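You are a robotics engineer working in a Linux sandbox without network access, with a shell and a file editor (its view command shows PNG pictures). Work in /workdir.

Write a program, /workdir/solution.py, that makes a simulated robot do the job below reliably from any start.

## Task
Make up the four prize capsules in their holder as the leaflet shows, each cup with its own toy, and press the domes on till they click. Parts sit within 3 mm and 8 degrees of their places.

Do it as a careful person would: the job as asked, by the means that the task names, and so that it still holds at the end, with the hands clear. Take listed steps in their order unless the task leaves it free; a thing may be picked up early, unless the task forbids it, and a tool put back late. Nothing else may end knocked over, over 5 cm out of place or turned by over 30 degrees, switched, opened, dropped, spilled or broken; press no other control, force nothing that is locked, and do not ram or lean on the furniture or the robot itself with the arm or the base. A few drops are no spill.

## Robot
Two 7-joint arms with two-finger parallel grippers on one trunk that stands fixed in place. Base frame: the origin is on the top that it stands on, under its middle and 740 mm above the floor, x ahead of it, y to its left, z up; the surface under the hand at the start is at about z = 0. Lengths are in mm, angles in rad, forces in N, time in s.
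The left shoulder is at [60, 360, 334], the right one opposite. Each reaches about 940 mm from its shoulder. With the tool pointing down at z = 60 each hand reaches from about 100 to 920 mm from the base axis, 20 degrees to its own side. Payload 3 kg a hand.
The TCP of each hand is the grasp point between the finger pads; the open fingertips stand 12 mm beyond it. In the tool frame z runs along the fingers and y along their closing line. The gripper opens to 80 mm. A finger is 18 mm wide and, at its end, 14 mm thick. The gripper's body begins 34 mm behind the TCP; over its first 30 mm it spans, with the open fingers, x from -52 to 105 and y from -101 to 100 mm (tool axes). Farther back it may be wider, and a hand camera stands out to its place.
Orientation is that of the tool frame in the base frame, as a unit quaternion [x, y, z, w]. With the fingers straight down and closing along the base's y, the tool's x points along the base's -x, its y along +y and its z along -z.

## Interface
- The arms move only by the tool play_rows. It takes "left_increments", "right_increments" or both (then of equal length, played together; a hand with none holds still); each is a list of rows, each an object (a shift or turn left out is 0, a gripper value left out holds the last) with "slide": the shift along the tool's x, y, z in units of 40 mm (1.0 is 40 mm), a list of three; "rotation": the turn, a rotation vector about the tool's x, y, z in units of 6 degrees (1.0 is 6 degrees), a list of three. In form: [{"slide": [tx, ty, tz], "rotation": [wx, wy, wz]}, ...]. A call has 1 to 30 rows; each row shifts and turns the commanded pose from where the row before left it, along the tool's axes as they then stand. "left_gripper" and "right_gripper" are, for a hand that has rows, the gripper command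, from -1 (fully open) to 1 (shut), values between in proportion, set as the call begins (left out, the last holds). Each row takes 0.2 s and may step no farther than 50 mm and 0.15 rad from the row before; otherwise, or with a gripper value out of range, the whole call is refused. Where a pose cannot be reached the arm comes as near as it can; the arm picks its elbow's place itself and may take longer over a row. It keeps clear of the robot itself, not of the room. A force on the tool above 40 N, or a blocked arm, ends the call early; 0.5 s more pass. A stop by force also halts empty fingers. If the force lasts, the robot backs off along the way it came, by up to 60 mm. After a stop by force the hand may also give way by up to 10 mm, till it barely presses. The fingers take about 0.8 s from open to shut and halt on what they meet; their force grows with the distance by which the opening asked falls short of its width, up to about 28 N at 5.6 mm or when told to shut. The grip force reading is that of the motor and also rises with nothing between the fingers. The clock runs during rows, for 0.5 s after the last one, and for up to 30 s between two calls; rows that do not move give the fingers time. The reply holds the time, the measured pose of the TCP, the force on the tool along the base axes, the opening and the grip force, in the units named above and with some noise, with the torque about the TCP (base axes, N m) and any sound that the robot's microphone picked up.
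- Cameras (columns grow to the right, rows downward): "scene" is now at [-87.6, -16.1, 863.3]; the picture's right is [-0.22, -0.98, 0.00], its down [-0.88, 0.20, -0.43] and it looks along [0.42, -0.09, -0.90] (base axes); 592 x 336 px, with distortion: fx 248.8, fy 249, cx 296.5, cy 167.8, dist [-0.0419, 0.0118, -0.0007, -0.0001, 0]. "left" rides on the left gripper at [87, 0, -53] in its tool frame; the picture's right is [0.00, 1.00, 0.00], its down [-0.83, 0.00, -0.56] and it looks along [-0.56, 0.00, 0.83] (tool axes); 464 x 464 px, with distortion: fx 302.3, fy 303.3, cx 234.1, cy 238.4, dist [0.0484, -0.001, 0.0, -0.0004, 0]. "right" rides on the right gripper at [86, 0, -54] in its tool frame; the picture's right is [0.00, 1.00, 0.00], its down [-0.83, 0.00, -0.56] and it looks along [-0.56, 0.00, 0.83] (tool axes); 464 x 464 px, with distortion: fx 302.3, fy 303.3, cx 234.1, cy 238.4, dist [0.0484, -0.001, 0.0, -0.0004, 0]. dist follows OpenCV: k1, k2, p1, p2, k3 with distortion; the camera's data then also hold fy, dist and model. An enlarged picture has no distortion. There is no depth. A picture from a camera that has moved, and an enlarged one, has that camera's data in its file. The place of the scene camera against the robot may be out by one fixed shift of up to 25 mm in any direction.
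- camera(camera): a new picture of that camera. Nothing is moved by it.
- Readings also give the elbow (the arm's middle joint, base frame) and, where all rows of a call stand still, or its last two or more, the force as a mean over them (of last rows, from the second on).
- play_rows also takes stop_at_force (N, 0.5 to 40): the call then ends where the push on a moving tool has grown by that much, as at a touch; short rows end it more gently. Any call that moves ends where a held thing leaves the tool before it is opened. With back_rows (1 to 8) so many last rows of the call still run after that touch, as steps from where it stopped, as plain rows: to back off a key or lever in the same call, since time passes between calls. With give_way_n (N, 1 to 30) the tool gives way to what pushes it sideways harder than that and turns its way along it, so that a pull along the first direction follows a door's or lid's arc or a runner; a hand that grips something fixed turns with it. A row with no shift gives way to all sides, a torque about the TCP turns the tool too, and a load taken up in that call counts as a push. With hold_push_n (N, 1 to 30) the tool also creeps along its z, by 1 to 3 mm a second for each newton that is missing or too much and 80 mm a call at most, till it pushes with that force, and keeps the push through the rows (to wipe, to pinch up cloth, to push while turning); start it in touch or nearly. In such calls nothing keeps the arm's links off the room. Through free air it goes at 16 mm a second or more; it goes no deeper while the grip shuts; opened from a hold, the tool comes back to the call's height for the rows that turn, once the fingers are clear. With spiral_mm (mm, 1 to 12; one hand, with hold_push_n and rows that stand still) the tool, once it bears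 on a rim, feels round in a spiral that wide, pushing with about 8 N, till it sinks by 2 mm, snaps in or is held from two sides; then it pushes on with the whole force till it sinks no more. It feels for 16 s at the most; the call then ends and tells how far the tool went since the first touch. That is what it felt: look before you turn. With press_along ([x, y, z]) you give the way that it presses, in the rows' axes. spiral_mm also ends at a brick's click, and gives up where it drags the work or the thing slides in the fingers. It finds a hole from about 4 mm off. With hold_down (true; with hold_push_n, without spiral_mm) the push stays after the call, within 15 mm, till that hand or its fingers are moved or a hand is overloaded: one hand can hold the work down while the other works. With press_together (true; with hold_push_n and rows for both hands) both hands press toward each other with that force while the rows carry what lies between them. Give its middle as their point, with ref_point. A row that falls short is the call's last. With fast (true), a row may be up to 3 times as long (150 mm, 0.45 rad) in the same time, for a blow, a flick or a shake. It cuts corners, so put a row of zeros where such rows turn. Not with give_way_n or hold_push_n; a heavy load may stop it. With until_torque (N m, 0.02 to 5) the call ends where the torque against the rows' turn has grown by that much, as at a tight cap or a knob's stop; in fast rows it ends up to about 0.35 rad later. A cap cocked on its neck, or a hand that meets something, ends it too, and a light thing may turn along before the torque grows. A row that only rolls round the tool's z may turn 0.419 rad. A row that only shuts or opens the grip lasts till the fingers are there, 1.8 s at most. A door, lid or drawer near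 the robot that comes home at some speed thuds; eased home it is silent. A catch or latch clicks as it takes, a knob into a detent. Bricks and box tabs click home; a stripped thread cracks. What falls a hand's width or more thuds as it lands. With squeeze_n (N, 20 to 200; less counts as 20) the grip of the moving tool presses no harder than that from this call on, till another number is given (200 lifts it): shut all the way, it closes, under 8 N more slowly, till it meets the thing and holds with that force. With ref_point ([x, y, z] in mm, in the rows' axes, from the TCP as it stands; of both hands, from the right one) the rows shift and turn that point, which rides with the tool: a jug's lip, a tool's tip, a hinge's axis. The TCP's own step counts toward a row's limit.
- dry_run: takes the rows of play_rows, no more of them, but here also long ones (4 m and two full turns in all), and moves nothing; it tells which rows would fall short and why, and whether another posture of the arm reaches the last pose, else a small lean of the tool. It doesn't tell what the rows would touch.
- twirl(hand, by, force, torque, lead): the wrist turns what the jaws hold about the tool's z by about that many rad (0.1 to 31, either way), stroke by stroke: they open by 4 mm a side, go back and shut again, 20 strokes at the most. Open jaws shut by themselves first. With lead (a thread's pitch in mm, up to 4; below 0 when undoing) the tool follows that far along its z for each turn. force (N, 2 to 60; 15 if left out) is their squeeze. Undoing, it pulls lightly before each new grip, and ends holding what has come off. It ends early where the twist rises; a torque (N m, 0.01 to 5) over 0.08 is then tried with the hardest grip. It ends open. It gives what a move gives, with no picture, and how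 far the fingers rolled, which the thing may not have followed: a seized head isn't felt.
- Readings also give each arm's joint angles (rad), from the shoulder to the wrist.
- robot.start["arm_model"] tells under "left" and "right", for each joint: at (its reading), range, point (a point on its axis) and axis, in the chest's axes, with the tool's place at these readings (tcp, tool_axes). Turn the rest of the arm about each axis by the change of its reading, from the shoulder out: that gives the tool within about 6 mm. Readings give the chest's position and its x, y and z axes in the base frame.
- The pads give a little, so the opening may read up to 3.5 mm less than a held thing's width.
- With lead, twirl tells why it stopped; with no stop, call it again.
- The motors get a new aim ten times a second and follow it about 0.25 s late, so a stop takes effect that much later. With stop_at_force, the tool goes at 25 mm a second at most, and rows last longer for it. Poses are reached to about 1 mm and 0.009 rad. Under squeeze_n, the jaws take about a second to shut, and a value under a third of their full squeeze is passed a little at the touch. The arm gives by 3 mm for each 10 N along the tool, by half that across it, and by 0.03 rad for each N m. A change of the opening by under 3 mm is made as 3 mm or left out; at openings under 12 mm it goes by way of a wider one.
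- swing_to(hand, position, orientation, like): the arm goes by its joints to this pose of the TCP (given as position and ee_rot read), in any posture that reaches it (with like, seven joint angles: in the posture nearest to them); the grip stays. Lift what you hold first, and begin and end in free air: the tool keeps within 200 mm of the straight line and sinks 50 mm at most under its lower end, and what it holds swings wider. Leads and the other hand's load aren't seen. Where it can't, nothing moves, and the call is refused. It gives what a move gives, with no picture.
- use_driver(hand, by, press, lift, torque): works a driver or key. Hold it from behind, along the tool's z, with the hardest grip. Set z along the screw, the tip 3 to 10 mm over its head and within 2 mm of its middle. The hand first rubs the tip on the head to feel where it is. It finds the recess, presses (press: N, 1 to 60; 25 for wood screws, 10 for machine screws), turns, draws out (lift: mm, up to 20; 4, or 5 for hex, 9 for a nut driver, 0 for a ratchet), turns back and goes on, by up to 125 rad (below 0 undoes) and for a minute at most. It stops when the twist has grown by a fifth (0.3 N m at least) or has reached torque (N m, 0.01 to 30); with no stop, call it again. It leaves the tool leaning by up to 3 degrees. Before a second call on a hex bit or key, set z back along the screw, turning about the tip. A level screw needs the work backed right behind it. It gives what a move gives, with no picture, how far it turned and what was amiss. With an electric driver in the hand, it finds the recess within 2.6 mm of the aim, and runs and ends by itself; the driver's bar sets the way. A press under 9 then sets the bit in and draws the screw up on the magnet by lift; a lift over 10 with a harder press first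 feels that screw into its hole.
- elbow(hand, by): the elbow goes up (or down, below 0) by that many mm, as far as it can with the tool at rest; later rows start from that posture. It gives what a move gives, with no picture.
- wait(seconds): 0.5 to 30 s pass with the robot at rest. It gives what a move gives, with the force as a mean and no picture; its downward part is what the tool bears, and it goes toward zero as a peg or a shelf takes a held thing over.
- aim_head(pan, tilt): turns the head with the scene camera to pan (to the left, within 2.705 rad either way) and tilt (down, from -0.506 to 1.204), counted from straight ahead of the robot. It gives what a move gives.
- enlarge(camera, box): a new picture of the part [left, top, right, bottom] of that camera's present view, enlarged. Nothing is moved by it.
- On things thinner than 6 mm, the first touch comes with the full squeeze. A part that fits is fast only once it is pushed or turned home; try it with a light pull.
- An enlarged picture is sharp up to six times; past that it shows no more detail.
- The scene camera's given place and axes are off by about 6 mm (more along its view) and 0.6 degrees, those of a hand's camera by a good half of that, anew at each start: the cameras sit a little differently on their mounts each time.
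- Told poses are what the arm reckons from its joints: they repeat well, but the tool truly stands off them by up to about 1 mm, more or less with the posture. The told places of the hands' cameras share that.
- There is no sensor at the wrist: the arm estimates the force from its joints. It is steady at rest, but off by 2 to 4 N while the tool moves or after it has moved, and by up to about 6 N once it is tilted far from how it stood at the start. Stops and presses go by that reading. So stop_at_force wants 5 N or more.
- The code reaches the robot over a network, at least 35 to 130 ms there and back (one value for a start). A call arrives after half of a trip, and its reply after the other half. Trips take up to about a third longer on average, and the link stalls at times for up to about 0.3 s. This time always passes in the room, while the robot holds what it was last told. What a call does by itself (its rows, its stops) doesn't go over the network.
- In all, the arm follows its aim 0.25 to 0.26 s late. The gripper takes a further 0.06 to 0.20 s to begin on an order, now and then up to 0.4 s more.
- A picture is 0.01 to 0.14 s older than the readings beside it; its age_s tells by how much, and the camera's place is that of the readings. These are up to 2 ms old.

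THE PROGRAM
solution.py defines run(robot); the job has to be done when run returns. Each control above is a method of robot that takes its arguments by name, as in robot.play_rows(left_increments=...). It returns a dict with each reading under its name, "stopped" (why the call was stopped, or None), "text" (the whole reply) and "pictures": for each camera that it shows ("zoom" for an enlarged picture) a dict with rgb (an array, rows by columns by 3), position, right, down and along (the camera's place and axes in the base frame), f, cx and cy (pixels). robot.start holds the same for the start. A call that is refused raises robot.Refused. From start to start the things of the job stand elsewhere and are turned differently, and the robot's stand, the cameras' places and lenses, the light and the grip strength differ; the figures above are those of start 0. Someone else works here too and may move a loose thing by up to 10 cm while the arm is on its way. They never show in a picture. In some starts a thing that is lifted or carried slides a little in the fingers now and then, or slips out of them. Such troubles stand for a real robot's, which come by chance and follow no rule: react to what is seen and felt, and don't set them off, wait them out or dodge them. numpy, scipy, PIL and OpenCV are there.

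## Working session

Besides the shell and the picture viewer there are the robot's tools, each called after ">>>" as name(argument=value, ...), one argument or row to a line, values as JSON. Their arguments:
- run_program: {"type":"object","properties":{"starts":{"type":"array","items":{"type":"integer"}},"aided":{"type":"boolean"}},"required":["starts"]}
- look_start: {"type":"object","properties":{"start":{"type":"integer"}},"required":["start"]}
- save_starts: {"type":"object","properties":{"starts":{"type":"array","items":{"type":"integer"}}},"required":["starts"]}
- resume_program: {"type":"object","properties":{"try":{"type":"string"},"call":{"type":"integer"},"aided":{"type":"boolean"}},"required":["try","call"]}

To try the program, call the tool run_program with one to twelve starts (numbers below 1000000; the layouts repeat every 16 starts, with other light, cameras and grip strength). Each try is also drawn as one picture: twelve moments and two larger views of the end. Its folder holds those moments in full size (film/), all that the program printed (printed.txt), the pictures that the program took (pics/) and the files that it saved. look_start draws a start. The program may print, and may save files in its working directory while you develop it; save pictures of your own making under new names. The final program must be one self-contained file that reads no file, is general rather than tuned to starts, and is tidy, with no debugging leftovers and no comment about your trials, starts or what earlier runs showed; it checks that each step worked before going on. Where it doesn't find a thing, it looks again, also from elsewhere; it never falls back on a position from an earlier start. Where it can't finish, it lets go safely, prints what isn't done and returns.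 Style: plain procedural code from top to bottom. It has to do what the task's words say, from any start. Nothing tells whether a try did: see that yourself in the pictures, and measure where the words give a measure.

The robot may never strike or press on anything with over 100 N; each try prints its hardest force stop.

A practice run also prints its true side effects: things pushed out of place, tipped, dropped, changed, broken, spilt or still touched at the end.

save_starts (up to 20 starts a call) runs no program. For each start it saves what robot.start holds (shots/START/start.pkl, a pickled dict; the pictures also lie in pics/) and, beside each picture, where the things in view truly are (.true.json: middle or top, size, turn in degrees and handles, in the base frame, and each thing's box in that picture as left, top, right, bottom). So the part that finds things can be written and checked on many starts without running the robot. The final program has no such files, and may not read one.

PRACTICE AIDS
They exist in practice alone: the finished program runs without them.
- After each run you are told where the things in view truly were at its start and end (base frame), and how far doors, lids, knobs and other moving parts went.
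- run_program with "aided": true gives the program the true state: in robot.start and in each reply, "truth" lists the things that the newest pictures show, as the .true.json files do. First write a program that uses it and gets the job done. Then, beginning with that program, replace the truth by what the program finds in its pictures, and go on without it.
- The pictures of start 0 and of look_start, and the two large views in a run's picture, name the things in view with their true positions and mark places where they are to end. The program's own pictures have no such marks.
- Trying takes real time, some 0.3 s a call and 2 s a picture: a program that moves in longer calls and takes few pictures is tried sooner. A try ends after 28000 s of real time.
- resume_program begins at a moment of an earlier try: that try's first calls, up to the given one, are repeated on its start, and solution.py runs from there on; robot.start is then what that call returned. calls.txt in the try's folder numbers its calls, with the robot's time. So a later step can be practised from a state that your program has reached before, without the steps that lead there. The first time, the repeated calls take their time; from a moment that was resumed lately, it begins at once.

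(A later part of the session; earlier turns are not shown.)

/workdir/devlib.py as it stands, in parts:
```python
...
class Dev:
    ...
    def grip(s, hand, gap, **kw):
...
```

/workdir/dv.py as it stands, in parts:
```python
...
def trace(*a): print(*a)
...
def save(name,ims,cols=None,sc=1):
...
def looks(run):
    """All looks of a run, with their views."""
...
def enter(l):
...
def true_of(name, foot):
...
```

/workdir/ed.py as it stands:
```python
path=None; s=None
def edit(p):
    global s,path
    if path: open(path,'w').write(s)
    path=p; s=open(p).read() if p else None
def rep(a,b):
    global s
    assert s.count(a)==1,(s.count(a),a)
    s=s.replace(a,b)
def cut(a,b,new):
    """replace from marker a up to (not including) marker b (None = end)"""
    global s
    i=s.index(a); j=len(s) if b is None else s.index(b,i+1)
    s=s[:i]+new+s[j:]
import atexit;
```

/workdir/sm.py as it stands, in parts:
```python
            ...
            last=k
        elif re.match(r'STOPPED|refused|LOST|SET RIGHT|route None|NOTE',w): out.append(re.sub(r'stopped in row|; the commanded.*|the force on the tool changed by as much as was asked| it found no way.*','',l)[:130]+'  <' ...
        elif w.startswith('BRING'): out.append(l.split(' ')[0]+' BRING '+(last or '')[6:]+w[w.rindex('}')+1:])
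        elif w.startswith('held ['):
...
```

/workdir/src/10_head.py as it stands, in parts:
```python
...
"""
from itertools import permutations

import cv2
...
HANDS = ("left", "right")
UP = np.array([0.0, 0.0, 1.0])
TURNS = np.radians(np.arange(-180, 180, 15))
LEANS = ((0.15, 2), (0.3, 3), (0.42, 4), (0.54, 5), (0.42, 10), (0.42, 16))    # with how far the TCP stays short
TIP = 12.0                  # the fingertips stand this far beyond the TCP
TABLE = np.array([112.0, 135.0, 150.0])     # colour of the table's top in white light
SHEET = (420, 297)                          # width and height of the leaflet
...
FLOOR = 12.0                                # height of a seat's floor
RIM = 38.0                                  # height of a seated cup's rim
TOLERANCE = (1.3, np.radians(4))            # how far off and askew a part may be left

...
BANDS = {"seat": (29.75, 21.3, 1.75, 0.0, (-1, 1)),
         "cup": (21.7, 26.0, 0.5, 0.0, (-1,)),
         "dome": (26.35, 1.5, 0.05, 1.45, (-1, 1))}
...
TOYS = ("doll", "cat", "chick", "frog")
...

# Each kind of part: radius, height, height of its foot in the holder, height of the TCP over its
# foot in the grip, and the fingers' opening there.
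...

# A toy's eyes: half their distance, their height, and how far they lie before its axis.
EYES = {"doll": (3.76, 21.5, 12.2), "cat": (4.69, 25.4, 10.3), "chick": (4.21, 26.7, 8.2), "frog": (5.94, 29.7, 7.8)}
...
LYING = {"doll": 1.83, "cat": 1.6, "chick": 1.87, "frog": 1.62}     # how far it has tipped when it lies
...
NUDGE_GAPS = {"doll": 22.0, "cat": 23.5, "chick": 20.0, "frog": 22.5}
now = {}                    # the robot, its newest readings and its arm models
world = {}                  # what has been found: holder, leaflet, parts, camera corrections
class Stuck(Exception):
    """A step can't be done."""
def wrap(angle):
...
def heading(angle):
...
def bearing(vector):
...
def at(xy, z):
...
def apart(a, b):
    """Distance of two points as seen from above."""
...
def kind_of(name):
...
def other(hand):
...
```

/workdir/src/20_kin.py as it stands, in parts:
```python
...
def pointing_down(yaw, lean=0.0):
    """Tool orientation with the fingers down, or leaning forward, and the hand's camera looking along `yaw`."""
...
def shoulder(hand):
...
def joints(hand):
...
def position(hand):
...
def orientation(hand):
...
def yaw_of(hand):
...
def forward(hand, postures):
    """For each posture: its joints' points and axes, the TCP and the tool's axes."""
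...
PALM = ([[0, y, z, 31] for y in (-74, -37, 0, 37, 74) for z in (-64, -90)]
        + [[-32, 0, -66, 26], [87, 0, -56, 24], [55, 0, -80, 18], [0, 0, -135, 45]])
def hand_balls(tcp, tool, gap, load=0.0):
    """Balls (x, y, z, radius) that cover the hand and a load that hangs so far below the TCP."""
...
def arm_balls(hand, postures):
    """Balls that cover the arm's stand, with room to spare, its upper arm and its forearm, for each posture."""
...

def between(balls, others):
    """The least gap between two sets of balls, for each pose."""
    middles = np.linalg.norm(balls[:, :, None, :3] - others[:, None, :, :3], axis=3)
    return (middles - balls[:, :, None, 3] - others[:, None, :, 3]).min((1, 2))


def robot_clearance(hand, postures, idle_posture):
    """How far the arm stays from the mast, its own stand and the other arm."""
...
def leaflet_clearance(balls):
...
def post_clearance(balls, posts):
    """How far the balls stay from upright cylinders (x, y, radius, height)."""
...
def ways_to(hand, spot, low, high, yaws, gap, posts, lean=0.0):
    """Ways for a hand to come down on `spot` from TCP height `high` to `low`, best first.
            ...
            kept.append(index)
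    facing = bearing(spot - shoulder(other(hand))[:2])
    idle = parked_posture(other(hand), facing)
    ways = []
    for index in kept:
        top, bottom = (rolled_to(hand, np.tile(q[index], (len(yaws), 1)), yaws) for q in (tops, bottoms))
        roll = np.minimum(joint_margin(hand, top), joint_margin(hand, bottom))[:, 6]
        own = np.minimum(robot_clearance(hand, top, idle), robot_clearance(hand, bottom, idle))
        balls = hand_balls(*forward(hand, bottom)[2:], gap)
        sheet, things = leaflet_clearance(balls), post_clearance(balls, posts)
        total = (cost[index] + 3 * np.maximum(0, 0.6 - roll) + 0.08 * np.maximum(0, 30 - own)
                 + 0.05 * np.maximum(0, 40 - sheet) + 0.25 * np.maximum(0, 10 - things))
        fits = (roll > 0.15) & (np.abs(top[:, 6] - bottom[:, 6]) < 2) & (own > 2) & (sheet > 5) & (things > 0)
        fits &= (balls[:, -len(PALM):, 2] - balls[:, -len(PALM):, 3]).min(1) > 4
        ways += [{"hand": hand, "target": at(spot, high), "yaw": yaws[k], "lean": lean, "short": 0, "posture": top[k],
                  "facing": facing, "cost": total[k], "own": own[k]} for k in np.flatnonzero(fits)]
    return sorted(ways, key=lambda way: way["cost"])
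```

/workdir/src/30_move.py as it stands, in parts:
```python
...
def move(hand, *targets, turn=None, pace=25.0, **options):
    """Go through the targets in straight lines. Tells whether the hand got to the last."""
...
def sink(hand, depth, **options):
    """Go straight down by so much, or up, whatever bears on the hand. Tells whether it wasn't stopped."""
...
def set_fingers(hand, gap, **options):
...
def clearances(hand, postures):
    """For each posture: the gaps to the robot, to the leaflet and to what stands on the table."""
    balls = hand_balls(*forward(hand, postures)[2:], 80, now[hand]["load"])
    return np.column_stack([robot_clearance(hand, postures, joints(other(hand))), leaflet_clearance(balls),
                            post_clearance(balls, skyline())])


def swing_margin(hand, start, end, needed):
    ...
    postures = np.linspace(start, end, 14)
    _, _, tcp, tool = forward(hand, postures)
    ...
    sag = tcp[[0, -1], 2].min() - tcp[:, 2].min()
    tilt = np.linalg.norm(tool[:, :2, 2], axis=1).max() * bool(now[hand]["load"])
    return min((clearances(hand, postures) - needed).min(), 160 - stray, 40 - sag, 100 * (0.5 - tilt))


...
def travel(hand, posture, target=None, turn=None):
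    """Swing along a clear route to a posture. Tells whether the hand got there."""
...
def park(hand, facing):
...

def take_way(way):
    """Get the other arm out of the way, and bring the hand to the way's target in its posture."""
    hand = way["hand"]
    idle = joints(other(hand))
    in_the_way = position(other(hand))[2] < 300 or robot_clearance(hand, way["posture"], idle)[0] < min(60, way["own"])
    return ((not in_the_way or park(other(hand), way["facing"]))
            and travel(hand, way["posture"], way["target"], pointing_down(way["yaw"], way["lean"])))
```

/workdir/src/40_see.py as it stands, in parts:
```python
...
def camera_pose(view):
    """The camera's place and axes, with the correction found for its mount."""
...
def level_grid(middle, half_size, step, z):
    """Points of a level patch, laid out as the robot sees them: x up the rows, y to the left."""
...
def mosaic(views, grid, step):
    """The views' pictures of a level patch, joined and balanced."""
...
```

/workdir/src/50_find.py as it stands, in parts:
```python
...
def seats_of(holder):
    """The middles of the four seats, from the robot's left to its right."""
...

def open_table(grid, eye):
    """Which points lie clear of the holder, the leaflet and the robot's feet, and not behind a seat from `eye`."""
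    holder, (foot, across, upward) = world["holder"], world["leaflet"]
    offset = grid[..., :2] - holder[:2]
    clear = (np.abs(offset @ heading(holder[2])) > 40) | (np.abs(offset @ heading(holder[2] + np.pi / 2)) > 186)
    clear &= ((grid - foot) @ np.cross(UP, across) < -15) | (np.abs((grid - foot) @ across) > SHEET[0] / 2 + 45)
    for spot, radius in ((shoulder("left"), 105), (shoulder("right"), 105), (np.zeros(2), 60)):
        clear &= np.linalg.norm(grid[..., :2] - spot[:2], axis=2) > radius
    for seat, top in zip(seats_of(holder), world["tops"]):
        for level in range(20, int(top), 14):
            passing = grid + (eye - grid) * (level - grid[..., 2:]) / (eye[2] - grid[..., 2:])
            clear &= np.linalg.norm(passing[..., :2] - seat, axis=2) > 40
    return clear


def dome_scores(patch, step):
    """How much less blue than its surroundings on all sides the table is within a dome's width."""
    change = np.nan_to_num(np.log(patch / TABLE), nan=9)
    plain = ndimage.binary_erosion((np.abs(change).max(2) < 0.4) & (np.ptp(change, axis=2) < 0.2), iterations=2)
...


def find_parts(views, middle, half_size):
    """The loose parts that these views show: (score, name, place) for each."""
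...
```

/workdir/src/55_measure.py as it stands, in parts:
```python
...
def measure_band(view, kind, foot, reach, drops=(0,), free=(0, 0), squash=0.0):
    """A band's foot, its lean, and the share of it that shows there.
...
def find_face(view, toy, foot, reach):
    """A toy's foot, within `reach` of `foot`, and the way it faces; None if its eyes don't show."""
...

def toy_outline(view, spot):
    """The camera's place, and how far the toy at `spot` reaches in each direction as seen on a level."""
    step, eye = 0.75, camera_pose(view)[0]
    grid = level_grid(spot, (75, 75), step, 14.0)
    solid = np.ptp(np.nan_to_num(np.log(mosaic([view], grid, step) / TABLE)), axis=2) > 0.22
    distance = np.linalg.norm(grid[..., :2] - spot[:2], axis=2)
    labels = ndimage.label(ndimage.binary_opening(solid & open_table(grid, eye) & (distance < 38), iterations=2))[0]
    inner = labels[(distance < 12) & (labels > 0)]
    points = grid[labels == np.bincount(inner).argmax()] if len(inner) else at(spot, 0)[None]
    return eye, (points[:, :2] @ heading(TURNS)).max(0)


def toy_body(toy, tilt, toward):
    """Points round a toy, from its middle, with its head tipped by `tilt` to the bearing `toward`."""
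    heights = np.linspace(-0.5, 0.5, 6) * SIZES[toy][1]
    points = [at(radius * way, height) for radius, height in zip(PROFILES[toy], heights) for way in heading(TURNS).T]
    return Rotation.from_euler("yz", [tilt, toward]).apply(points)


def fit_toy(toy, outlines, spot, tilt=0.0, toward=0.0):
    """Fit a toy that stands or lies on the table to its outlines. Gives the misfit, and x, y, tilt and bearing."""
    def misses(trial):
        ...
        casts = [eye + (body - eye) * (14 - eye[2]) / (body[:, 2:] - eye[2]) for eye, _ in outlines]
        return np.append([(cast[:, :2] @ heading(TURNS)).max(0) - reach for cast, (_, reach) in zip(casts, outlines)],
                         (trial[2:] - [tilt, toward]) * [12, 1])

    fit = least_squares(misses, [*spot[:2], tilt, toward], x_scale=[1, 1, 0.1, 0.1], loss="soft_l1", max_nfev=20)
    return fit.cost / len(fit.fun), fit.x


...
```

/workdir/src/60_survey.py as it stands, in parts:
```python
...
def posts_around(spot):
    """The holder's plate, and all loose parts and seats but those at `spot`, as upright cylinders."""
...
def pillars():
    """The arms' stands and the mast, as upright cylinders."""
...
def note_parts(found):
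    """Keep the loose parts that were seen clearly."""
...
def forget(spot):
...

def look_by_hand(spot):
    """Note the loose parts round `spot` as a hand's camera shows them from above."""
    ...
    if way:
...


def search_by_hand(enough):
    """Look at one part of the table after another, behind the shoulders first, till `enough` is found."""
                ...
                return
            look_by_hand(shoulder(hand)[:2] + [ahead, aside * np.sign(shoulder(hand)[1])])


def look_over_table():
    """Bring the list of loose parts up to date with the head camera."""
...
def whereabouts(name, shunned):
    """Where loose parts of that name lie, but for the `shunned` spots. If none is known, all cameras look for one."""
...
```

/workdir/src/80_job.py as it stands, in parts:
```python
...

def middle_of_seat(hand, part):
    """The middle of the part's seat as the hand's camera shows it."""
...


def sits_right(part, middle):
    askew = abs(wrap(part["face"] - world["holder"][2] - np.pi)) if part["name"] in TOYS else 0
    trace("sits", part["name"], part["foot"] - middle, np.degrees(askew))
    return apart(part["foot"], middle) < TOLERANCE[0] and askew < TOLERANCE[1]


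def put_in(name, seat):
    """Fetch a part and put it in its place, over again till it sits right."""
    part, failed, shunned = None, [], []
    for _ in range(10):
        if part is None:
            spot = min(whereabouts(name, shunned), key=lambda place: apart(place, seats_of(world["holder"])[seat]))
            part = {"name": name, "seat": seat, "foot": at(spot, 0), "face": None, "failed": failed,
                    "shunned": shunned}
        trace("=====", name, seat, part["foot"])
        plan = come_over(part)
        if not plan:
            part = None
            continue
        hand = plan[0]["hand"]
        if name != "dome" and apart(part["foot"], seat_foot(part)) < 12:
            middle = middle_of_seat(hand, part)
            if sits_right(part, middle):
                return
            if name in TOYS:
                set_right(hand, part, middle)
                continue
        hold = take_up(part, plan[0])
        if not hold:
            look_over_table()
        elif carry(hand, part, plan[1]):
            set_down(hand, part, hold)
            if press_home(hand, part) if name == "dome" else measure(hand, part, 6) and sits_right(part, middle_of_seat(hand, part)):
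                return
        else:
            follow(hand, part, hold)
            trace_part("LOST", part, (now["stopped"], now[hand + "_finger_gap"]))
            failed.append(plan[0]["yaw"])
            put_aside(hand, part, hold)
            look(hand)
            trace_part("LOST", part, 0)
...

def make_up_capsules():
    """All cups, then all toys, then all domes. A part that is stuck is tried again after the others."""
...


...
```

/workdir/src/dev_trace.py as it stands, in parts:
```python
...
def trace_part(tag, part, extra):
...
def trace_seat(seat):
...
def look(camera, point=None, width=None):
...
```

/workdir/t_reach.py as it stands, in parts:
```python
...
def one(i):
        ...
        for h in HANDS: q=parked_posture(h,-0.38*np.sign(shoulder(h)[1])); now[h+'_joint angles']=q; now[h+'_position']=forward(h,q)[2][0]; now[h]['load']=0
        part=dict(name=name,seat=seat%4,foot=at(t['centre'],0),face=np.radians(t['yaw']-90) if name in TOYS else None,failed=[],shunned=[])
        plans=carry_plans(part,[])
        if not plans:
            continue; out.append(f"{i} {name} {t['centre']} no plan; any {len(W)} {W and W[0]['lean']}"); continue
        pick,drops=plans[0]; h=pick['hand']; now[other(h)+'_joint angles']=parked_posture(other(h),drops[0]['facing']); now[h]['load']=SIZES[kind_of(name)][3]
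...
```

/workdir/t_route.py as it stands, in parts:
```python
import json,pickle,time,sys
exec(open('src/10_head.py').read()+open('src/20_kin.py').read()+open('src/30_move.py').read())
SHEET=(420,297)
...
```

```bash
cd /workdir && cat > t_x.py <<'E'
from dv import *
ims=[];ms=[]
for run,tt in (('040_start4',239),('040_start9',190),('040_start9',258),('040_start9',283),('038_start1',266)):
    l=[l for l in looks('runs/'+run) if l['by']=='sight' and round(l['now']['t'])==tt][0]
    v=enter(l); t=true_of(l['part']['name'],l['part']['foot'])
    grid=level_grid(t['centre'],(75,75),0.75,14.); m=mosaic([v],grid,0.75)
    ims.append(np.nan_to_num(m)); c=np.nan_to_num(np.log(m/TABLE)); ms.append((np.ptp(c,axis=2)>0.22)*(90+165*open_table(grid,camera_pose(v)[0]))+30*~open_table(grid,camera_pose(v)[0]))
save('tmp.png',ims+ms,5,1)
E
python3 t_x.py
```

```text
(no output)
```

View /workdir/tmp.png

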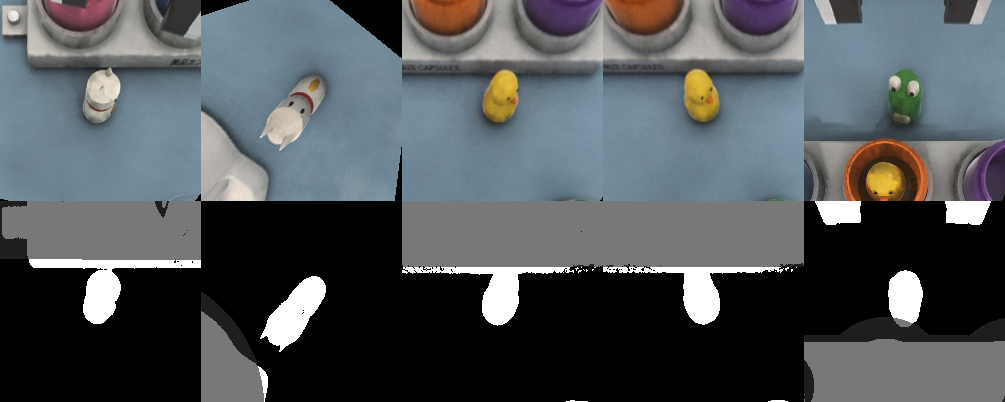

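```bash
cd /workdir && cat > p.py <<'E'
from ed import *
edit('src/50_find.py')
cut('def open_table','def dome_scores','''def open_table(grid, eye):
    """The points through which `eye` sees the table, and not the holder, the leaflet or the robot's feet."""
    def passing(level):
        return (grid + (eye - grid) * (level - grid[..., 2:]) / (eye[2] - grid[..., 2:]))[..., :2]

    holder, (foot, across, _) = world["holder"], world["leaflet"]
    clear = ((grid - foot) @ np.cross(UP, across) < -15) | (np.abs((grid - foot) @ across) > SHEET[0] / 2 + 45)
    for level in (0, FLOOR):
        clear &= (np.abs((passing(level) - holder[:2]) @ heading(holder[2] + np.array([0, np.pi / 2]))) > [39, 186]).any(2)
        for spot, radius in ((shoulder("left"), 105), (shoulder("right"), 105), (np.zeros(2), 60)):
            clear &= np.linalg.norm(passing(level) - spot[:2], axis=2) > radius
    for seat, top in zip(seats_of(holder), world["tops"]):
        for level in np.linspace(20, top, 4):
            clear &= np.linalg.norm(passing(level) - seat, axis=2) > 36
    return clear


''')
edit('src/55_measure.py')
cut('def toy_outline','def toy_body','''def toy_outline(view, spot):
    """The camera's place, and how far the toy at `spot` reaches in each direction on a level; NaN where it is hidden."""
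    step, eye = 0.75, camera_pose(view)[0]
    grid = level_grid(spot, (75, 75), step, 14.0)
    tint = np.ptp(np.log(mosaic([view], grid, step) / TABLE), axis=2)
    distance = np.linalg.norm(grid[..., :2] - spot[:2], axis=2)
    shown = open_table(grid, eye) & np.isfinite(tint) & (distance < 42)
    labels = ndimage.label(ndimage.binary_opening(shown & (tint > 0.22), iterations=2))[0]
    inner = labels[(distance < 12) & (labels > 0)]
    if not len(inner):
        return eye, TURNS * np.nan
    toy = labels == np.bincount(inner).argmax()
    reaches, cut_off = grid[toy][:, :2] @ heading(TURNS), ndimage.binary_dilation(~shown, iterations=3)[toy]
    return eye, np.where(cut_off[reaches.argmax(0)], np.nan, reaches.max(0))


''')
rep('''        return np.append([(cast[:, :2] @ heading(TURNS)).max(0) - reach for cast, (_, reach) in zip(casts, outlines)],
                         (trial[2:] - [tilt, toward]) * [12, 1])
''','''        gaps = np.array([(cast[:, :2] @ heading(TURNS)).max(0) - reach for cast, (_, reach) in zip(casts, outlines)])
        return np.append(gaps[np.isfinite(gaps)], (trial - start) * [0.05, 0.05, 12, 1])
''')
rep('''    fit = least_squares(misses, [*spot[:2], tilt, toward], x_scale''','''    start = np.array([*spot[:2], tilt, toward])
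    fit = least_squares(misses, start, x_scale''')
edit(None)
E
python3 p.py; python3 t_sight.py | sed 's/np.float64//g'; python3 t_toy.py | awk 'NR%6==2||NR%6==4||NR%6==0'
```

```text
doll 45 median [0.78 6.13 0.28 0.14] max [3.24 9.63 0.47 0.2 ] lying better 1.0
cat 43 median [0.67 9.12 0.06 0.19] max [ 2.72 23.02  0.15  0.27] lying better 0.0
chick 41 median [0.69 1.12 0.27 0.13] max [1.99 9.19 0.43 0.19] lying better 1.0
frog 40 median [1.58 1.53 0.35 0.23] max [2.34 4.72 0.84 0.51] lying better 0.975
[('frog', 0, (1.8), (0.81), (0.84), (0.51), '8_start1', 268), ('cat', 92, (4.39), (2.55), (1.46), (0.09), '8_start3', 320), ('cat', 92, (1.96), (6.72), (0.89), (0.13), '8_start3', 329)]
   0.080 [ 2.72 -0.8 ] [104.12 -77.93]
   0.436 [2.38 1.1 ] [ 81.94 100.25]
   0.998 [2.39 0.51] [ 0.   44.88]
   0.092 [ 2.11 -1.49] [ 92.35 117.09]
   0.521 [ 4.55 -6.05] [ 86.48 -62.4 ]
   2.077 [ 3.33 -5.77] [  0.  -29.8]
   0.149 [-0.2   0.96] [107.84 -33.52]
   0.572 [-3.71  3.22] [  79.96 -212.85]
   0.961 [-2.64  2.64] [ 0.   14.92]
   0.238 [-0.93 -1.64] [  85.78 -120.43]
   0.587 [0.43 0.72] [85.01 59.93]
   2.012 [0.29 0.42] [ 0. -0.]
```

```bash
cd /workdir && cp -r src src_bak40 && cat > p.py <<'E'
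from ed import *
import re
edit('src/10_head.py')
rep("from itertools import permutations\n","from collections import namedtuple\nfrom itertools import permutations\n")
cut('# Each kind of part',"# A toy's eyes",'''# Each kind of part: its radius and height, the level of its foot in the holder, the TCP's height over
# its foot in the grip, the fingers' opening there, and by how much that may differ.
Size = namedtuple("Size", "radius height level grip width play")
SIZES = {"cup": Size(26, 26, FLOOR, 24.0, 49.0, 4.5), "dome": Size(26.5, 32, 34.0, 13.5, 48.5, 4.5),
         "doll": Size(13, 31, 16.0, 34.5, 20.0, 4.5), "cat": Size(12, 35, 16.0, 35.0, 21.5, 4.5),
         "chick": Size(13, 32, 16.0, 35.0, 18.0, 4.5), "frog": Size(13, 31, 16.0, 31.3, 23.0, 4.5),
         "lying": Size(17, 26, 0.0, 20.0, 27.0, 10.0)}

''')
rep('TOLERANCE = (1.3, np.radians(4))            # how far off and askew a part may be left','''OFF, ASKEW = 1.3, np.radians(4)             # how far off and askew a part may be left''')
edit('src/20_kin.py')
rep('''def between(''','''def outer_balls(hand, postures, gap, load=0.0):
    """Balls that cover the forearm and the hand, for each posture."""
    return np.concatenate([arm_balls(hand, postures)[2], hand_balls(*forward(hand, postures)[2:], gap, load)], 1)


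def between(''')
rep('''        balls = hand_balls(*forward(hand, bottom)[2:], gap)
''','''        balls = outer_balls(hand, bottom, gap)
''')
rep('''        fits &= (balls[:, -len(PALM):, 2] - balls[:, -len(PALM):, 3]).min(1) > 4
''','''        fits &= ((balls[..., 2] - balls[..., 3] > 4) | (balls[..., 3] < 16)).all(1)     # only fingers near the table
''')
edit('src/30_move.py')
rep('''    balls = hand_balls(*forward(hand, postures)[2:], 80, now[hand]["load"])
''','''    balls = outer_balls(hand, postures, 80, now[hand]["load"])
''')
rep('''    tilt = np.linalg.norm(tool[:, :2, 2], axis=1).max() * bool(now[hand]["load"])
    return min((clearances(hand, postures) - needed).min(), 160 - stray, 40 - sag, 100 * (0.5 - tilt))''','''    tilts = np.arccos(np.clip(-tool[:, 2, 2], -1, 1)) * bool(now[hand]["load"])
    upright = max(0.52, tilts[0] + 0.1, tilts[-1] + 0.1) - tilts.max()
    return min((clearances(hand, postures) - needed).min(), 160 - stray, 40 - sag, 100 * upright)''')
cut('def take_way',None,'''def take_way(way):
    """Get the other arm out of the way, and bring the hand to the way's target in its posture."""
    hand = way["hand"]
    idle = joints(other(hand))
    in_the_way = position(other(hand))[2] < 300 or robot_clearance(hand, way["posture"], idle)[0] < min(60, way["own"])
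    return ((not in_the_way or park(other(hand), way["facing"]))
            and travel(hand, way["posture"], way["target"], pointing_down(way["yaw"], way["lean"])))


def take_nearest(ways):
    """Take one of these ways that is good and near the arm's posture. Gives it, or None."""
    ways = sorted(ways, key=lambda way: way["cost"] + 0.3 * np.abs(way["posture"] - joints(way["hand"])).max())
    return next((way for way in ways[:21:3] if take_way(way)), None)
''')
edit('src/55_measure.py')
rep("SIZES[toy][1]","SIZES[toy].height")
edit('src/60_survey.py')
cut('def look_by_hand','def search_by_hand','''def viewing_ways(spot, back, height):
    """Ways for a hand to look at `spot` from any side, standing so far back and so high."""
    return [way for hand in HANDS for yaw in TURNS[::2, None]
            for way in ways_to(hand, spot[:2] - back * heading(yaw[0]), height, height, yaw, 80, [])]


''')
rep('''            look_by_hand(shoulder(hand)[:2] + [ahead, aside * np.sign(shoulder(hand)[1])])
''','''            spot = shoulder(hand)[:2] + [ahead, aside * np.sign(shoulder(hand)[1])]
            way = take_nearest(viewing_ways(spot, 110, 240))
            if way:
                note_parts(find_parts([look(way["hand"])], spot, (210, 210)))
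                trace("searched", spot, len(world["loose"]))
''')
edit(None)
E
python3 p.py
cat > src/70_handle.py <<'E'


# ---------------------------------------------------------------- getting hold of a part
# A part is a dict: its name, its size, its seat's number, the place of its foot, for a toy the way it
# faces, the yaws at which a grip has failed, and the spots to which no arm has found a way.

def seat_foot(part):
    return at(seats_of(world["holder"])[part["seat"]], part["size"].level)


def hover_height(part):
    """The TCP's height from which a hand looks at the part and comes down on it."""
    return part["foot"][2] + part["size"].grip + 46


def grip_point(part, yaw, lean, short):
    """Where the TCP is in the grip. A leaning hand keeps its fingertips off the table."""
    return part["foot"] + at(-short * heading(yaw), max(part["size"].grip, 13.5 + 8 * lean))


def carry_plans(part, tried):
    """Plans, best first: a way to the part, not near a yaw in `tried`, and the ways on to its seat.

    A toy's two yaws differ by the turn that it needs, and best show its face to the camera.
    """
    size, foot, seat, front = part["size"], part["foot"], seat_foot(part), world["holder"][2]
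    onward = front if part["face"] is None else part["face"] + np.pi
    plans = []
    for hand in HANDS:
        picks = ways_to(hand, foot[:2], foot[2] + size.grip, hover_height(part), onward + TURNS, size.width + 20,
                        posts_around(foot))
        drops = ways_to(hand, seat[:2], seat[2] + size.grip, max(*world["tops"], 36) + size.grip + 10, front + TURNS,
                        size.width + 10, posts_around(seat))
        for pick in picks:
            aside = abs(wrap(pick["yaw"] - onward))
            fitting = [drop for drop in drops if part["face"] is None
                       or abs(wrap(pick["yaw"] - onward - drop["yaw"] + front)) < 0.01]
            if fitting and all(abs(wrap(pick["yaw"] - yaw)) > 1.5 for yaw in tried):
                changes = np.abs([drop["posture"] - pick["posture"] for drop in fitting])
                costs = (np.array([drop["cost"] + 0.3 * abs(wrap(drop["yaw"] - front)) for drop in fitting])
                         + 0.25 * changes.max(1) + 0.4 * changes[:, 4])
                cost = (pick["cost"] + costs.min() + 0.25 * np.abs(pick["posture"] - joints(hand)).max()
                        + 0.5 * (position(other(hand))[2] < 300)
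                        + (part["face"] is not None) * (0.8 * min(aside, 1) + 2.5 * (aside > 0.9))
                        + 3 * sum(abs(wrap(pick["yaw"] - yaw)) < 0.5 for yaw in part["failed"]))
                plans.append((cost, pick, [fitting[index] for index in costs.argsort()]))
    return [plan[1:] for plan in sorted(plans, key=lambda plan: plan[0])]


def ways_in_stance(part, yaws, lean, short):
    """Both hands' ways to the part at these yaws, leaning so much and with the TCP so far short of its axis."""
    point, gap, posts = grip_point(part, yaws[0], lean, short), part["size"].width + 20, posts_around(part["foot"])
    return [dict(way, short=short) for hand in HANDS
            for way in ways_to(hand, point[:2], point[2], hover_height(part), np.array(yaws), gap, posts, lean)]


def any_ways(part):
    """Ways to the part with any yaw, or with the hand leaning away from the robot's nearest pillar; best first."""
    facing = bearing(min(pillars(), key=lambda pillar: apart(pillar, part["foot"]) - pillar[2])[:2] - part["foot"][:2])
    stances = [(TURNS, 0, 0)] + [([facing + aside], lean, short) for aside in (0, -0.35, 0.35)
                                 for lean, short in LEANS if short < part["size"].radius]
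    return sorted((way for stance in stances for way in ways_in_stance(part, *stance)),
                  key=lambda way: way["cost"] + 3 * way["lean"] + 0.15 * way["short"])


def measure(hand, part, reach, level=False):
    """Look closely within `reach` of the part's place. Tells whether it was measured there.

    With `level`, a cup's or dome's height is measured too.
    """
    kind, foot = kind_of(part["name"]), part["foot"]
    if kind in TOYS:
        found = find_face(look(hand, foot + EYES[kind][1] * UP, 36 + 2 * reach), kind, foot, reach)
        if found:
            part["foot"], part["face"] = found
        trace_part("face", part, found is not None)
        return found is not None
    view = look(hand, foot + BANDS[kind][1] * UP, 62 + 2 * reach)
    found, _, share = measure_band(view, kind, foot, reach, free=(2 * level, 0))
    clear = share > (0.5 if level else 0.3)
    if clear:
        part["foot"] = found
    trace_part("band", part, share)
    return clear


def sight(hand, part):
    """From above, find the part on the table anew. Tells whether it is about there."""
    name, view = part["name"], look(hand)
    if name == "dome":
        spot, _, score = measure_band(view, name, at(part["foot"], 0), 35)
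    else:
        score, _, spot = next(found for found in find_parts([view], part["foot"], (150, 150)) if found[1] == name)
    trace("sight", name, score, spot[:2] - part["foot"][:2])
    forget(part["foot"])
    if score < 0.5:
        return False
    if name in TOYS:
        spot = fit_toy(name, [toy_outline(view, spot)], spot)[1]
    if apart(spot, part["foot"]) > 10:
        part["face"] = None
    if part["face"] is None:
        part["foot"] = at(spot, 0)
    note_parts([(1, name, part["foot"][:2])])
    return True


def come_over(part):
    """Bring a hand over the part, ready to grip it. Gives the plan, or None if the part has to be found anew."""
    tried = []
    for _ in range(8):
        plans = carry_plans(part, tried if part["face"] is None else [])
        pick, drops = next((plan for plan in plans[:24:3] if take_way(plan[0])), (None, None))
        if not pick:
            if not (part["name"] in TOYS and stand_up(part)):
                bring_out(part)
            return None
        hand, planned = pick["hand"], part["face"]
        if part["foot"][2] < 6 and not sight(hand, part):
            return None
        if apart(part["foot"], pick["target"]) > 25:
            tried = []
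            continue
        measured = measure(hand, part, 9)
        if part["name"] not in TOYS:
            if not measured:
                forget(part["foot"])
            return (pick, drops) if measured else None
        if planned is not None and part["face"] is not None and abs(wrap(part["face"] - planned)) < 0.2:
            return dict(pick, yaw=pick["yaw"] + wrap(part["face"] - planned)), drops
        tried.append(pick["yaw"])
    return None


def holds(hand, part):
    return abs(now[hand + "_finger_gap"] - part["size"].width) < part["size"].play


def in_hand(hand, part):
    """The part's foot in the tool's frame, and how its face is turned against the hand."""
    turn = None if part["face"] is None else wrap(part["face"] - yaw_of(hand))
    return orientation(hand).inv().apply(part["foot"] - position(hand)), turn


def follow(hand, part, hold):
    """Set the part's place from the hand that holds it."""
    part["foot"] = position(hand) + orientation(hand).apply(hold[0])
    part["face"] = None if hold[1] is None else wrap(yaw_of(hand) + hold[1])


def rise(hand, height):
    for _ in range(3):
        if move(hand, at(now[hand]["aim"][0], height), pace=12):
            return


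def let_go(hand, part):
    """Open the fingers, at first only a little, so that they don't kick the part, and lift them clear."""
    set_fingers(hand, now[hand + "_finger_gap"] + (1.6 if part["name"] in TOYS else 2.5))
    set_fingers(hand, part["size"].width + part["size"].play + 8)
    now[hand]["load"] = 0.0
    rise(hand, hover_height(part))


def take_up(part, way):
    """Grip the part and lift it. Gives its hold in the hand, or None."""
    hand, stance = way["hand"], (way["yaw"], way["lean"], way["short"])
    level, top, point = part["foot"][2], hover_height(part), grip_point(part, *stance)
    set_fingers(hand, part["size"].width + 20)
    if move(hand, at(point, top), turn=pointing_down(way["yaw"], way["lean"])):
        move(hand, point, pace=12, stop_at_force=10)
    there = np.linalg.norm(position(hand) - point) < 3
    if there and not way["lean"] and part["size"] != SIZES["lying"]:
        there = measure(hand, part, 5, level=True) or part["name"] in TOYS
    if there and apart(grip_point(part, *stance), position(hand)) < 3:
        set_fingers(hand, 0, squeeze_n=20)
        trace("gripped", now[hand + "_finger_gap"], position(hand) - point)
        if holds(hand, part):
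            forget(part["foot"])
            offset, turn = in_hand(hand, part)
            now[hand]["load"] = point[2] - level
            rise(hand, top)
            return offset * [1, 0, 1], turn
    trace("NOTE grip failed", part["name"], there, now[hand + "_finger_gap"], position(hand) - point)
    part["foot"][2] = level
    part["failed"].append(way["yaw"])
    let_go(hand, part)
    return None


# ---------------------------------------------------------------- awkward parts

def free_spots(hand, part):
    """Spots on the table for the held part where a hand has room on all its sides, the nearest first."""
    spots, posts = level_grid((300, 0), (180, 500), 20, 0.0).reshape(-1, 3), posts_around(part["foot"])
    tool = np.tile(orientation(hand).as_matrix(), (len(spots), 1, 1))
    held = hand_balls(spots + position(hand) - part["foot"], tool, 70)
    near, far = (np.column_stack([spots + height * UP, np.full(len(spots), radius)])[:, None]
                 for height, radius in ((10, 48), (80, 120)))
    room = np.minimum.reduce([post_clearance(held, posts + pillars()) - 10, post_clearance(near, posts),
                              post_clearance(far, pillars()), leaflet_clearance(far)])
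    return sorted(spots[room > 0], key=lambda spot: apart(spot, part["foot"]))


def put_aside(hand, part, hold):
    """Set the held part on a free spot of the table."""
    follow(hand, part, hold)
    above, dip = position(hand) - part["foot"], 60 * abs(orientation(hand).as_matrix()[2, 0])
    rise(hand, max(position(hand)[2], max(*world["tops"], 36) + above[2] + dip + 15))
    for spot in free_spots(hand, part)[:12:3]:
        if holds(hand, part) and move(hand, at(spot + above, position(hand)[2])):
            move(hand, spot + above + 8 * UP, pace=12, stop_at_force=10)
            move(hand, spot + above, pace=5, stop_at_force=8)
            note_parts([(1, part["name"], spot[:2])])
            break
    part["foot"][2] = 0
    let_go(hand, part)


def bring_out(part):
    """Move a part that an upright hand can't take, or can't see from its front, to a free spot."""
    way, planned = next((way for way in any_ways(part)[:30:3] if take_way(way)), None), part["foot"]
    if not way:
        trace("NOTE no way", part["foot"])
        part["shunned"].append(planned)
        return
    trace("BRING OUT", part["name"], way["hand"], way["lean"], way["short"], way["own"], part["foot"])
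    if part["size"] != SIZES["lying"]:
        if not sight(way["hand"], part) or apart(part["foot"], planned) > 12:
            return
        measure(way["hand"], part, 9)
    hold = take_up(part, way)
    if hold:
        put_aside(way["hand"], part, hold)


def toy_pose(part):
    """Look at a toy on the table from three sides. Gives its x, y, tilt and its head's bearing, or None."""
    name, ways, outlines = part["name"], viewing_ways(part["foot"], 30, 110), []
    while len(outlines) < 3 and (way := take_nearest(ways)):
        if not outlines and not sight(way["hand"], part):
            return None
        outlines.append(toy_outline(look(way["hand"], at(part["foot"], 14), 110), part["foot"]))
        ways = [later for later in ways if abs(wrap(later["yaw"] - way["yaw"])) > 1.2]
    if len(outlines) < 2:
        return None
    starts = [(0, 0)] + [(tilt, toward) for tilt in (LYING[name], 2.7) for toward in TURNS[::6]]
    fits = [fit_toy(name, outlines, part["foot"], *start) for start in starts]
    trace_part("POSE", part, [(round(cost, 2), np.round(np.degrees(pose[2:]))) for cost, pose in sorted(fits, key=lambda fit: fit[0])[:5:2] + fits[:1]])
    return min(fits, key=lambda fit: fit[0])[1]


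def stand_up(part):
    """If a toy has toppled, take it with a leaning hand and set it down leaning the other way. Tells whether it had."""
    pose = toy_pose(part) if part["foot"][2] < 6 else None
    if pose is None or not pose[2]:
        return False
    lying = dict(part, size=SIZES["lying"], foot=at(pose, 0), face=None)
    ways = [way for lean in (0.48, 0.25, 0) for way in ways_in_stance(lying, [pose[3] + np.pi], lean, 4)]
    way = take_nearest([dict(way, cost=way["cost"] - 30 * way["lean"]) for way in ways])
    if not way:
        bring_out(lying)
        return True
    hand, hold = way["hand"], take_up(lying, way)
    if hold:
        follow(hand, lying, hold)
        way = take_nearest([way for spot in free_spots(hand, lying)[:60:10] for yaw in TURNS[::3, None]
                            for way in ways_to(hand, spot[:2], 26, 100, yaw, 50, posts_around(spot), -1.05)])
        trace("STAND UP", way and (way["target"], way["yaw"], way["cost"], way["posture"]), now[hand + "_finger_gap"])
        if not way:
            put_aside(hand, lying, hold)
            return True
        move(hand, at(way["target"], 26), pace=8, stop_at_force=8)
        note_parts([(1, part["name"], way["target"][:2])])
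        lying["foot"] = at(way["target"], 30)
        let_go(hand, lying)
    return True


# ---------------------------------------------------------------- putting a part in its place

def carry(hand, part, drops):
    """Bring the held part over its seat. Tells whether it got there in the hand."""
    return any(holds(hand, part) and take_way(drop) for drop in drops[:15:3]) and holds(hand, part)


def place_for(hand, part):
    """Where the hand's camera shows that the part's foot belongs: a cup in its seat's ring, a dome on
    its cup, and a toy midway between the middles of both."""
    kind, goal = kind_of(part["name"]), seat_foot(part)
    view, shifts = look(hand, at(goal, 25), 80), []
    for band in {"cup": ["seat"], "dome": ["cup"]}.get(kind, ["seat", "cup"]):
        foot = at(goal, FLOOR if band == "cup" else 0)
        found, _, share = measure_band(view, band, foot, 4, free=(3 * (kind == "dome"), 0))
        trace("under", band, found - foot, share)
        if share > 0.25:
            shifts.append(found - foot)
    return goal + np.mean(shifts, 0) if shifts else goal


def measure_held(hand, part, hold):
    """The part's hold as the hand's camera shows it now."""
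    kind = kind_of(part["name"])
    follow(hand, part, hold)
    before = dict(part)  # dev
    if kind in TOYS:
        measure(hand, part, 5)
        trace("held", orientation(hand).inv().apply(part["foot"] - before["foot"]), before["face"] and np.degrees(wrap(part["face"] - before["face"])))
    else:
        view = look(hand, part["foot"] + BANDS[kind][1] * UP, 70)
        squash = 0.73 if kind == "cup" else max(0, 51 - now[hand + "_finger_gap"]) / 2
        found, lean, share = measure_band(view, kind, part["foot"], 4, free=(3, 0.1), squash=squash)
        trace("held (3, 0.1)", squash, orientation(hand).inv().apply(found - part["foot"]), lean * 57, share)
        slid = share > 0.75 and np.linalg.norm(found - part["foot"]) > 1.8
        if slid or (kind == "dome" and share > 0.45):
            part["foot"] = found
    trace_part("over", part, 0)
    return in_hand(hand, part)


def line_up(hand, hold, goal, yaw, within):
    """Bring the held part's foot to `goal`. The arm follows no tiny step, so it comes at it anew in short hops."""
    target = goal - pointing_down(yaw).apply(hold[0])
    move(hand, target, turn=pointing_down(yaw), pace=8, stop_at_force=10)
    for hop in range(14):
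        miss = apart(goal, position(hand) + orientation(hand).apply(hold[0]))
        trace("line up", miss, position(hand)[2] - target[2])
        if miss < within * (1 + hop / 14) or now["stopped"]:
            break
        move(hand, target + at(2 * heading(2.4 * hop), 4), target, pace=5)
    return not now["stopped"]


def set_down(hand, part, hold):
    """From over its seat, put the held part in its place and let go.

    A dome is let go just over the cup's rim: pushed on in the grip, it would jolt the cup and shift the toy.
    """
    kind, yaw = kind_of(part["name"]), yaw_of(hand)
    if kind == "dome":
        line_up(hand, hold, at(seat_foot(part), RIM + 16), yaw, 5)
    goal = place_for(hand, part)
    hold = measure_held(hand, part, hold)
    if hold[1] is not None:
        yaw = world["holder"][2] + np.pi - hold[1]
    ready = 25.0 if kind == "cup" else RIM + 4
    if line_up(hand, hold, at(goal, ready), yaw, 0.35 if kind == "dome" else 0.6):
        depths = {"cup": ready - goal[2] - 0.3, "dome": ready - goal[2] - 5.3}
        sink(hand, depths.get(kind, now[hand]["aim"][0][2] - TIP - RIM - 1.5), pace=5, stop_at_force=8)
    follow(hand, part, hold)
    trace("down", part["foot"] - goal, now["stopped"], now[hand + "_finger_gap"])
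    part["foot"][2] = part["size"].level
    world["tops"][part["seat"]] = part["size"].level + part["size"].height
    let_go(hand, part)


def dome_on_seat(hand, part):
    """Measure a dome on its cup. Gives how far it leans, or None if it isn't there."""
    foot = at(part["foot"], part["size"].level + 1.5)
    found, lean, share = measure_band(look(hand, foot, 76), "dome", foot, 7, free=(3, 0.1))
    trace("dome on seat", found - seat_foot(part), lean * 57, share)
    if share < 0.3:
        return None
    part["foot"] = found
    return np.linalg.norm(lean)


def press_home(hand, part):
    """Press a dome that lies level on its cup with shut fingers, harder each time. Tells whether it went home."""
    move(hand, part["foot"] + 53 * UP, pace=12)
    lean = dome_on_seat(hand, part)
    if lean is None or lean > 0.03 or part["foot"][2] > RIM - 1.4:
        trace("NOTE cocked")
        return False
    loose, clicks = part["foot"], now["clicks"]
    set_fingers(hand, 0)
    going = move(hand, loose + (part["size"].height + TIP + 3) * UP, pace=5, stop_at_force=10)
    unloaded = now[hand + "_wrist_force"][2]
    for _ in range(10):
        if not going or now["clicks"] > clicks or now[hand + "_wrist_force"][2] - unloaded > 31:
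            break
        going = sink(hand, 1.5)
        trace("press", position(hand) - loose, np.subtract(now[hand + "_wrist_force"], [0, 0, unloaded]), now["clicks"] - clicks)
    sink(hand, now[hand]["aim"][0][2] - loose[2] - 53, pace=4)
    set_fingers(hand, 70)
    seen = dome_on_seat(hand, part) is not None
    rise(hand, hover_height(part))
    trace("capsule", now["clicks"] > clicks, part["foot"] - loose)
    trace_seat(part["seat"])
    return now["clicks"] > clicks or (seen and part["foot"][2] < loose[2] - 0.9)


def askew(part):
    """How far a toy has to turn to face the holder's front."""
    return 0 if part["face"] is None else wrap(world["holder"][2] + np.pi - part["face"])


def set_right(hand, part, middle):
    """Turn a toy by turning its cup, or else push it to `middle` between half-shut fingers."""
    yaw = yaw_of(hand)
    if abs(askew(part)) > ASKEW:
        turn, low, gap = np.clip(askew(part), -0.7, 0.7), FLOOR + SIZES["cup"].grip, SIZES["cup"].width
    else:
        yaw += wrap(2 * (bearing(middle - part["foot"]) + np.pi / 2 - yaw)) / 2
        turn, low, gap = 0, RIM + TIP + 1.3, NUDGE_GAPS[part["name"]]
    trace("SET RIGHT", part["name"], np.degrees(askew(part)), middle - part["foot"], np.degrees(yaw))
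    set_fingers(hand, gap + 22)
    if (move(hand, at(middle, position(hand)[2]), turn=pointing_down(yaw))
            and move(hand, at(middle, low + 10), pace=12, stop_at_force=10)
            and move(hand, at(middle, low), pace=5, stop_at_force=8)):
        set_fingers(hand, gap + 4)
        set_fingers(hand, 0 if turn else gap)
        trace("nudged", now[hand + "_finger_gap"], position(hand) - middle, now[hand + "_grasp_force"])
        if turn and move(hand, now[hand]["aim"][0], turn=pointing_down(yaw + turn)):
            part["face"] = wrap(part["face"] + turn)
        set_fingers(hand, now[hand + "_finger_gap"] + 3)
        set_fingers(hand, gap + 12)
    rise(hand, hover_height(part))
E
cat > p.py <<'E'
from ed import *
edit('src/80_job.py')
cut('def middle_of_seat','def make_up_capsules','''def sits_right(part, middle):
    """Whether a cup or toy may be left as it is. With each correction, a little more is allowed."""
    trace("sits", part["name"], part["foot"] - middle, np.degrees(askew(part)))
    return apart(part["foot"], middle) < OFF + 0.25 * min(part["corrections"], 4) and abs(askew(part)) < ASKEW


def try_to_put_in(part):
    """One go at a part. Tells whether it sits right now. Its place is cleared if it has to be found anew."""
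    name = part["name"]
    toppled = name in TOYS and part["failed"] and stand_up(part)
    plan = None if toppled else come_over(part)
    if not plan:
        part["foot"] = None
        return False
    pick, drops = plan
    hand = pick["hand"]
    if name != "dome" and apart(part["foot"], seat_foot(part)) < 12:
        middle = place_for(hand, part)
        if sits_right(part, middle):
            return True
        part["corrections"] += 1
        if name in TOYS:
            set_right(hand, part, middle)
            return False
    hold = take_up(part, pick)
    if not hold:
        look_over_table()
        return False
    if not carry(hand, part, drops):
        trace_part("LOST", part, (now["stopped"], now[hand + "_finger_gap"], position(hand)))
        part["failed"].append(pick["yaw"])
        fell_at_seat = not holds(hand, part) and apart(position(hand), seat_foot(part)) < 40
        put_aside(hand, part, hold)
        part.update(foot=seat_foot(part) if fell_at_seat else None, face=None)
        return False
    set_down(hand, part, hold)
    if name == "dome":
        return press_home(hand, part)
    return measure(hand, part, 6) and sits_right(part, place_for(hand, part))


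def put_in(name, seat):
    """Fetch a part and put it in its place, over again till it sits right."""
    part = {"name": name, "size": SIZES[kind_of(name)], "seat": seat, "foot": None, "face": None,
            "failed": [], "shunned": [], "corrections": 0}
    for _ in range(14):
        if part["foot"] is None:
            spot = min(whereabouts(name, part["shunned"]), key=lambda place: apart(place, seat_foot(part)))
            part.update(foot=at(spot, 0), face=None)
        trace("=====", name, seat, part["foot"])
        if try_to_put_in(part):
            return
    raise Stuck("it doesn't get into its place")


''')
edit('sm.py')
rep("LOST|SET RIGHT","LOST|POSE|STAND|SET RIGHT")
rep("""out.append(l.split(' ')[0]+' BRING '+(last or '')[6:]+w[w.rindex('}')+1:])""","out.append(l)")
edit('t_reach.py')
rep("part=dict(name=name,","part=dict(name=name,size=SIZES[kind_of(name)],")
rep("            continue; out.append(f\"{i} {name} {t['centre']} no plan; any {len(W)} {W and W[0]['lean']}\"); continue","            W=any_ways(part); out.append(f\"{i} {name} {t['centre']} no plan; any {len(W)} {W and W[0]['lean']}\"); continue")
edit(None)
E
python3 p.py && ./mk.sh && time python3 t_reach.py | cut -c1-110
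```

```text
0 dome [216.0, -342.0, 16.0] no plan; any 66 0.42
0 dome [82.0, -117.0, 16.0] routes [3] 4 0.4s [ 0.32  0.81  1.09  2.35 -1.2   0.76 -0.83] [0.95 0.26 0.   2.48
0 dome [193.0, -434.0, 16.0] no plan; any 40 0.3
1 dome [284.0, -431.0, 16.0] routes [2] 6 0.2s [-0.73  0.25  0.62  2.74  2.5  -0.25  0.5 ] [ 0.69  0.03 -0.   
2 dome [262.0, -409.0, 16.0] routes [2] 6 0.1s [-0.64  0.2   0.62  2.82  2.5  -0.19  0.61] [1.   0.34 0.   2.3
3 chick [282.0, -512.0, 16.0] routes [3] 4 0.3s [ 1.47  1.37 -1.41  2.98  1.7   1.34  0.88] [0.75 0.05 0.   2.
3 frog [93.0, 215.0, 15.0] no plan; any 76 0.3
3 dome [447.0, -353.0, 16.0] routes [4] 4 0.6s [0.02 0.2  0.   2.75 0.   0.19 1.07] [0.99 0.31 0.   2.39 0.   
3 dome [273.0, -200.0, 16.0] no plan; any 0 []
3 dome [447.0, -255.0, 16.0] routes [4] 4 0.6s [ 1.01  0.91 -0.    1.4   0.    0.83  1.27] [ 1.03  0.38 -0.   
4 purple cup [175.0, 261.0, 13.0] no plan; any 92 0.42
4 dome [438.0, -273.0, 16.0] routes [4] 4 0.5s [ 1.03  0.94 -0.    1.34  0.    0.86 -1.59] [0.98 0.31 0.   2.4
5 chick [194.0, -335.0, 16.0] no plan; any 10 0.42
6 pink cup [377.0, 467.0, 13.0] routes [4] 4 0.6s [-0.32  0.07 -0.    2.91  0.    0.16 -1.11] [ 2.04  0.34 -1.
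6 dome [434.0, -230.0, 16.0] routes [4] 4 0.5s [ 0.33  0.21 -0.    2.72  0.    0.21  0.86] [ 1.05  0.42 -0.   
6 dome [115.0, -72.0, 16.0] routes [3] 4 0.4s [ 0.18  0.71  1.09  2.49 -1.2   0.67 -0.88] [ 0.86  0.15 -0.    
7 pink cup [283.0, 445.0, 13.0] routes [2] 6 0.1s [ 0.22  0.25 -0.78  2.73 -2.5  -0.29 -1.16] [0.83 0.19 0.   
7 frog [90.0, -152.0, 15.0] routes [4] 4 0.5s [ 0.3   0.91  1.16  2.25 -1.2   0.89 -1.82] [1.1  0.52 0.   2.01
7 dome [284.0, -253.0, 16.0] routes [4] 4 0.5s [1.22 0.7  0.   1.79 0.   0.65 1.48] [0.94 0.25 0.   2.5  0.   
7 dome [259.0, -104.0, 16.0] no plan; any 0 []
9 doll [87.0, 92.0, 16.0] routes [4] 4 0.5s [ 0.17  0.79  1.21  2.44 -1.2   0.79 -1.04] [ 0.97  0.27 -0.    2.
9 cat [140.0, 227.0, 18.0] no plan; any 98 0.3
9 dome [311.0, -425.0, 16.0] routes [2] 6 0.1s [ 0.18  0.3  -0.61  2.66 -2.5  -0.29 -1.03] [ 0.86  0.16 -0.   
10 blue cup [320.0, 425.0, 13.0] routes [2] 6 0.2s [-0.8   0.31  0.73  2.63  2.5  -0.34  0.51] [ 0.9   0.25 -0
10 dome [267.0, -167.0, 16.0] no plan; any 0 []
11 orange cup [44.0, 148.0, 13.0] routes [4] 7 0.3s [ 2.28  0.2  -0.85  2.81 -2.5  -0.25 -0.5 ] [ 1.04  0.43 -
11 dome [404.0, -189.0, 16.0] no plan; any 22 0.15
12 doll [253.0, -387.0, 16.0] routes [3] 8 0.2s [ 0.65  0.13 -0.96  2.84 -2.7  -0.25 -1.19] [ 0.73  0.03 -0.  
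12 dome [160.0, -190.0, 16.0] routes [4] 4 0.6s [ 1.39  0.5  -0.    2.17  0.    0.47 -0.18] [ 1.16  0.74 -0.  
13 pink cup [81.0, 93.0, 13.0] routes [2] 4 0.2s [ 0.23  0.77  1.15  2.44 -1.2   0.75 -1.08] [ 1.11  0.6  -0. 
13 purple cup [246.0, 430.0, 13.0] routes [2] 8 0.2s [-0.83  0.15  0.64  2.82  2.7  -0.21  0.23] [0.97 0.33 0.
14 orange cup [69.0, 217.0, 13.0] no plan; any 37 0.3
14 dome [275.0, -467.0, 16.0] routes [2] 6 0.2s [-0.89  0.26  0.62  2.72  2.5  -0.25  0.34] [0.95 0.26 0.   2.
15 purple cup [189.0, 278.0, 13.0] no plan; any 84 0.42
15 dome [248.0, -392.0, 16.0] routes [2] 8 0.1s [ 0.09  0.17 -0.43  2.84 -2.7  -0.16 -0.78] [ 0.7   0.04  0.  
real	1m5.570s
user	1m49.777s
sys	0m12.912s
```

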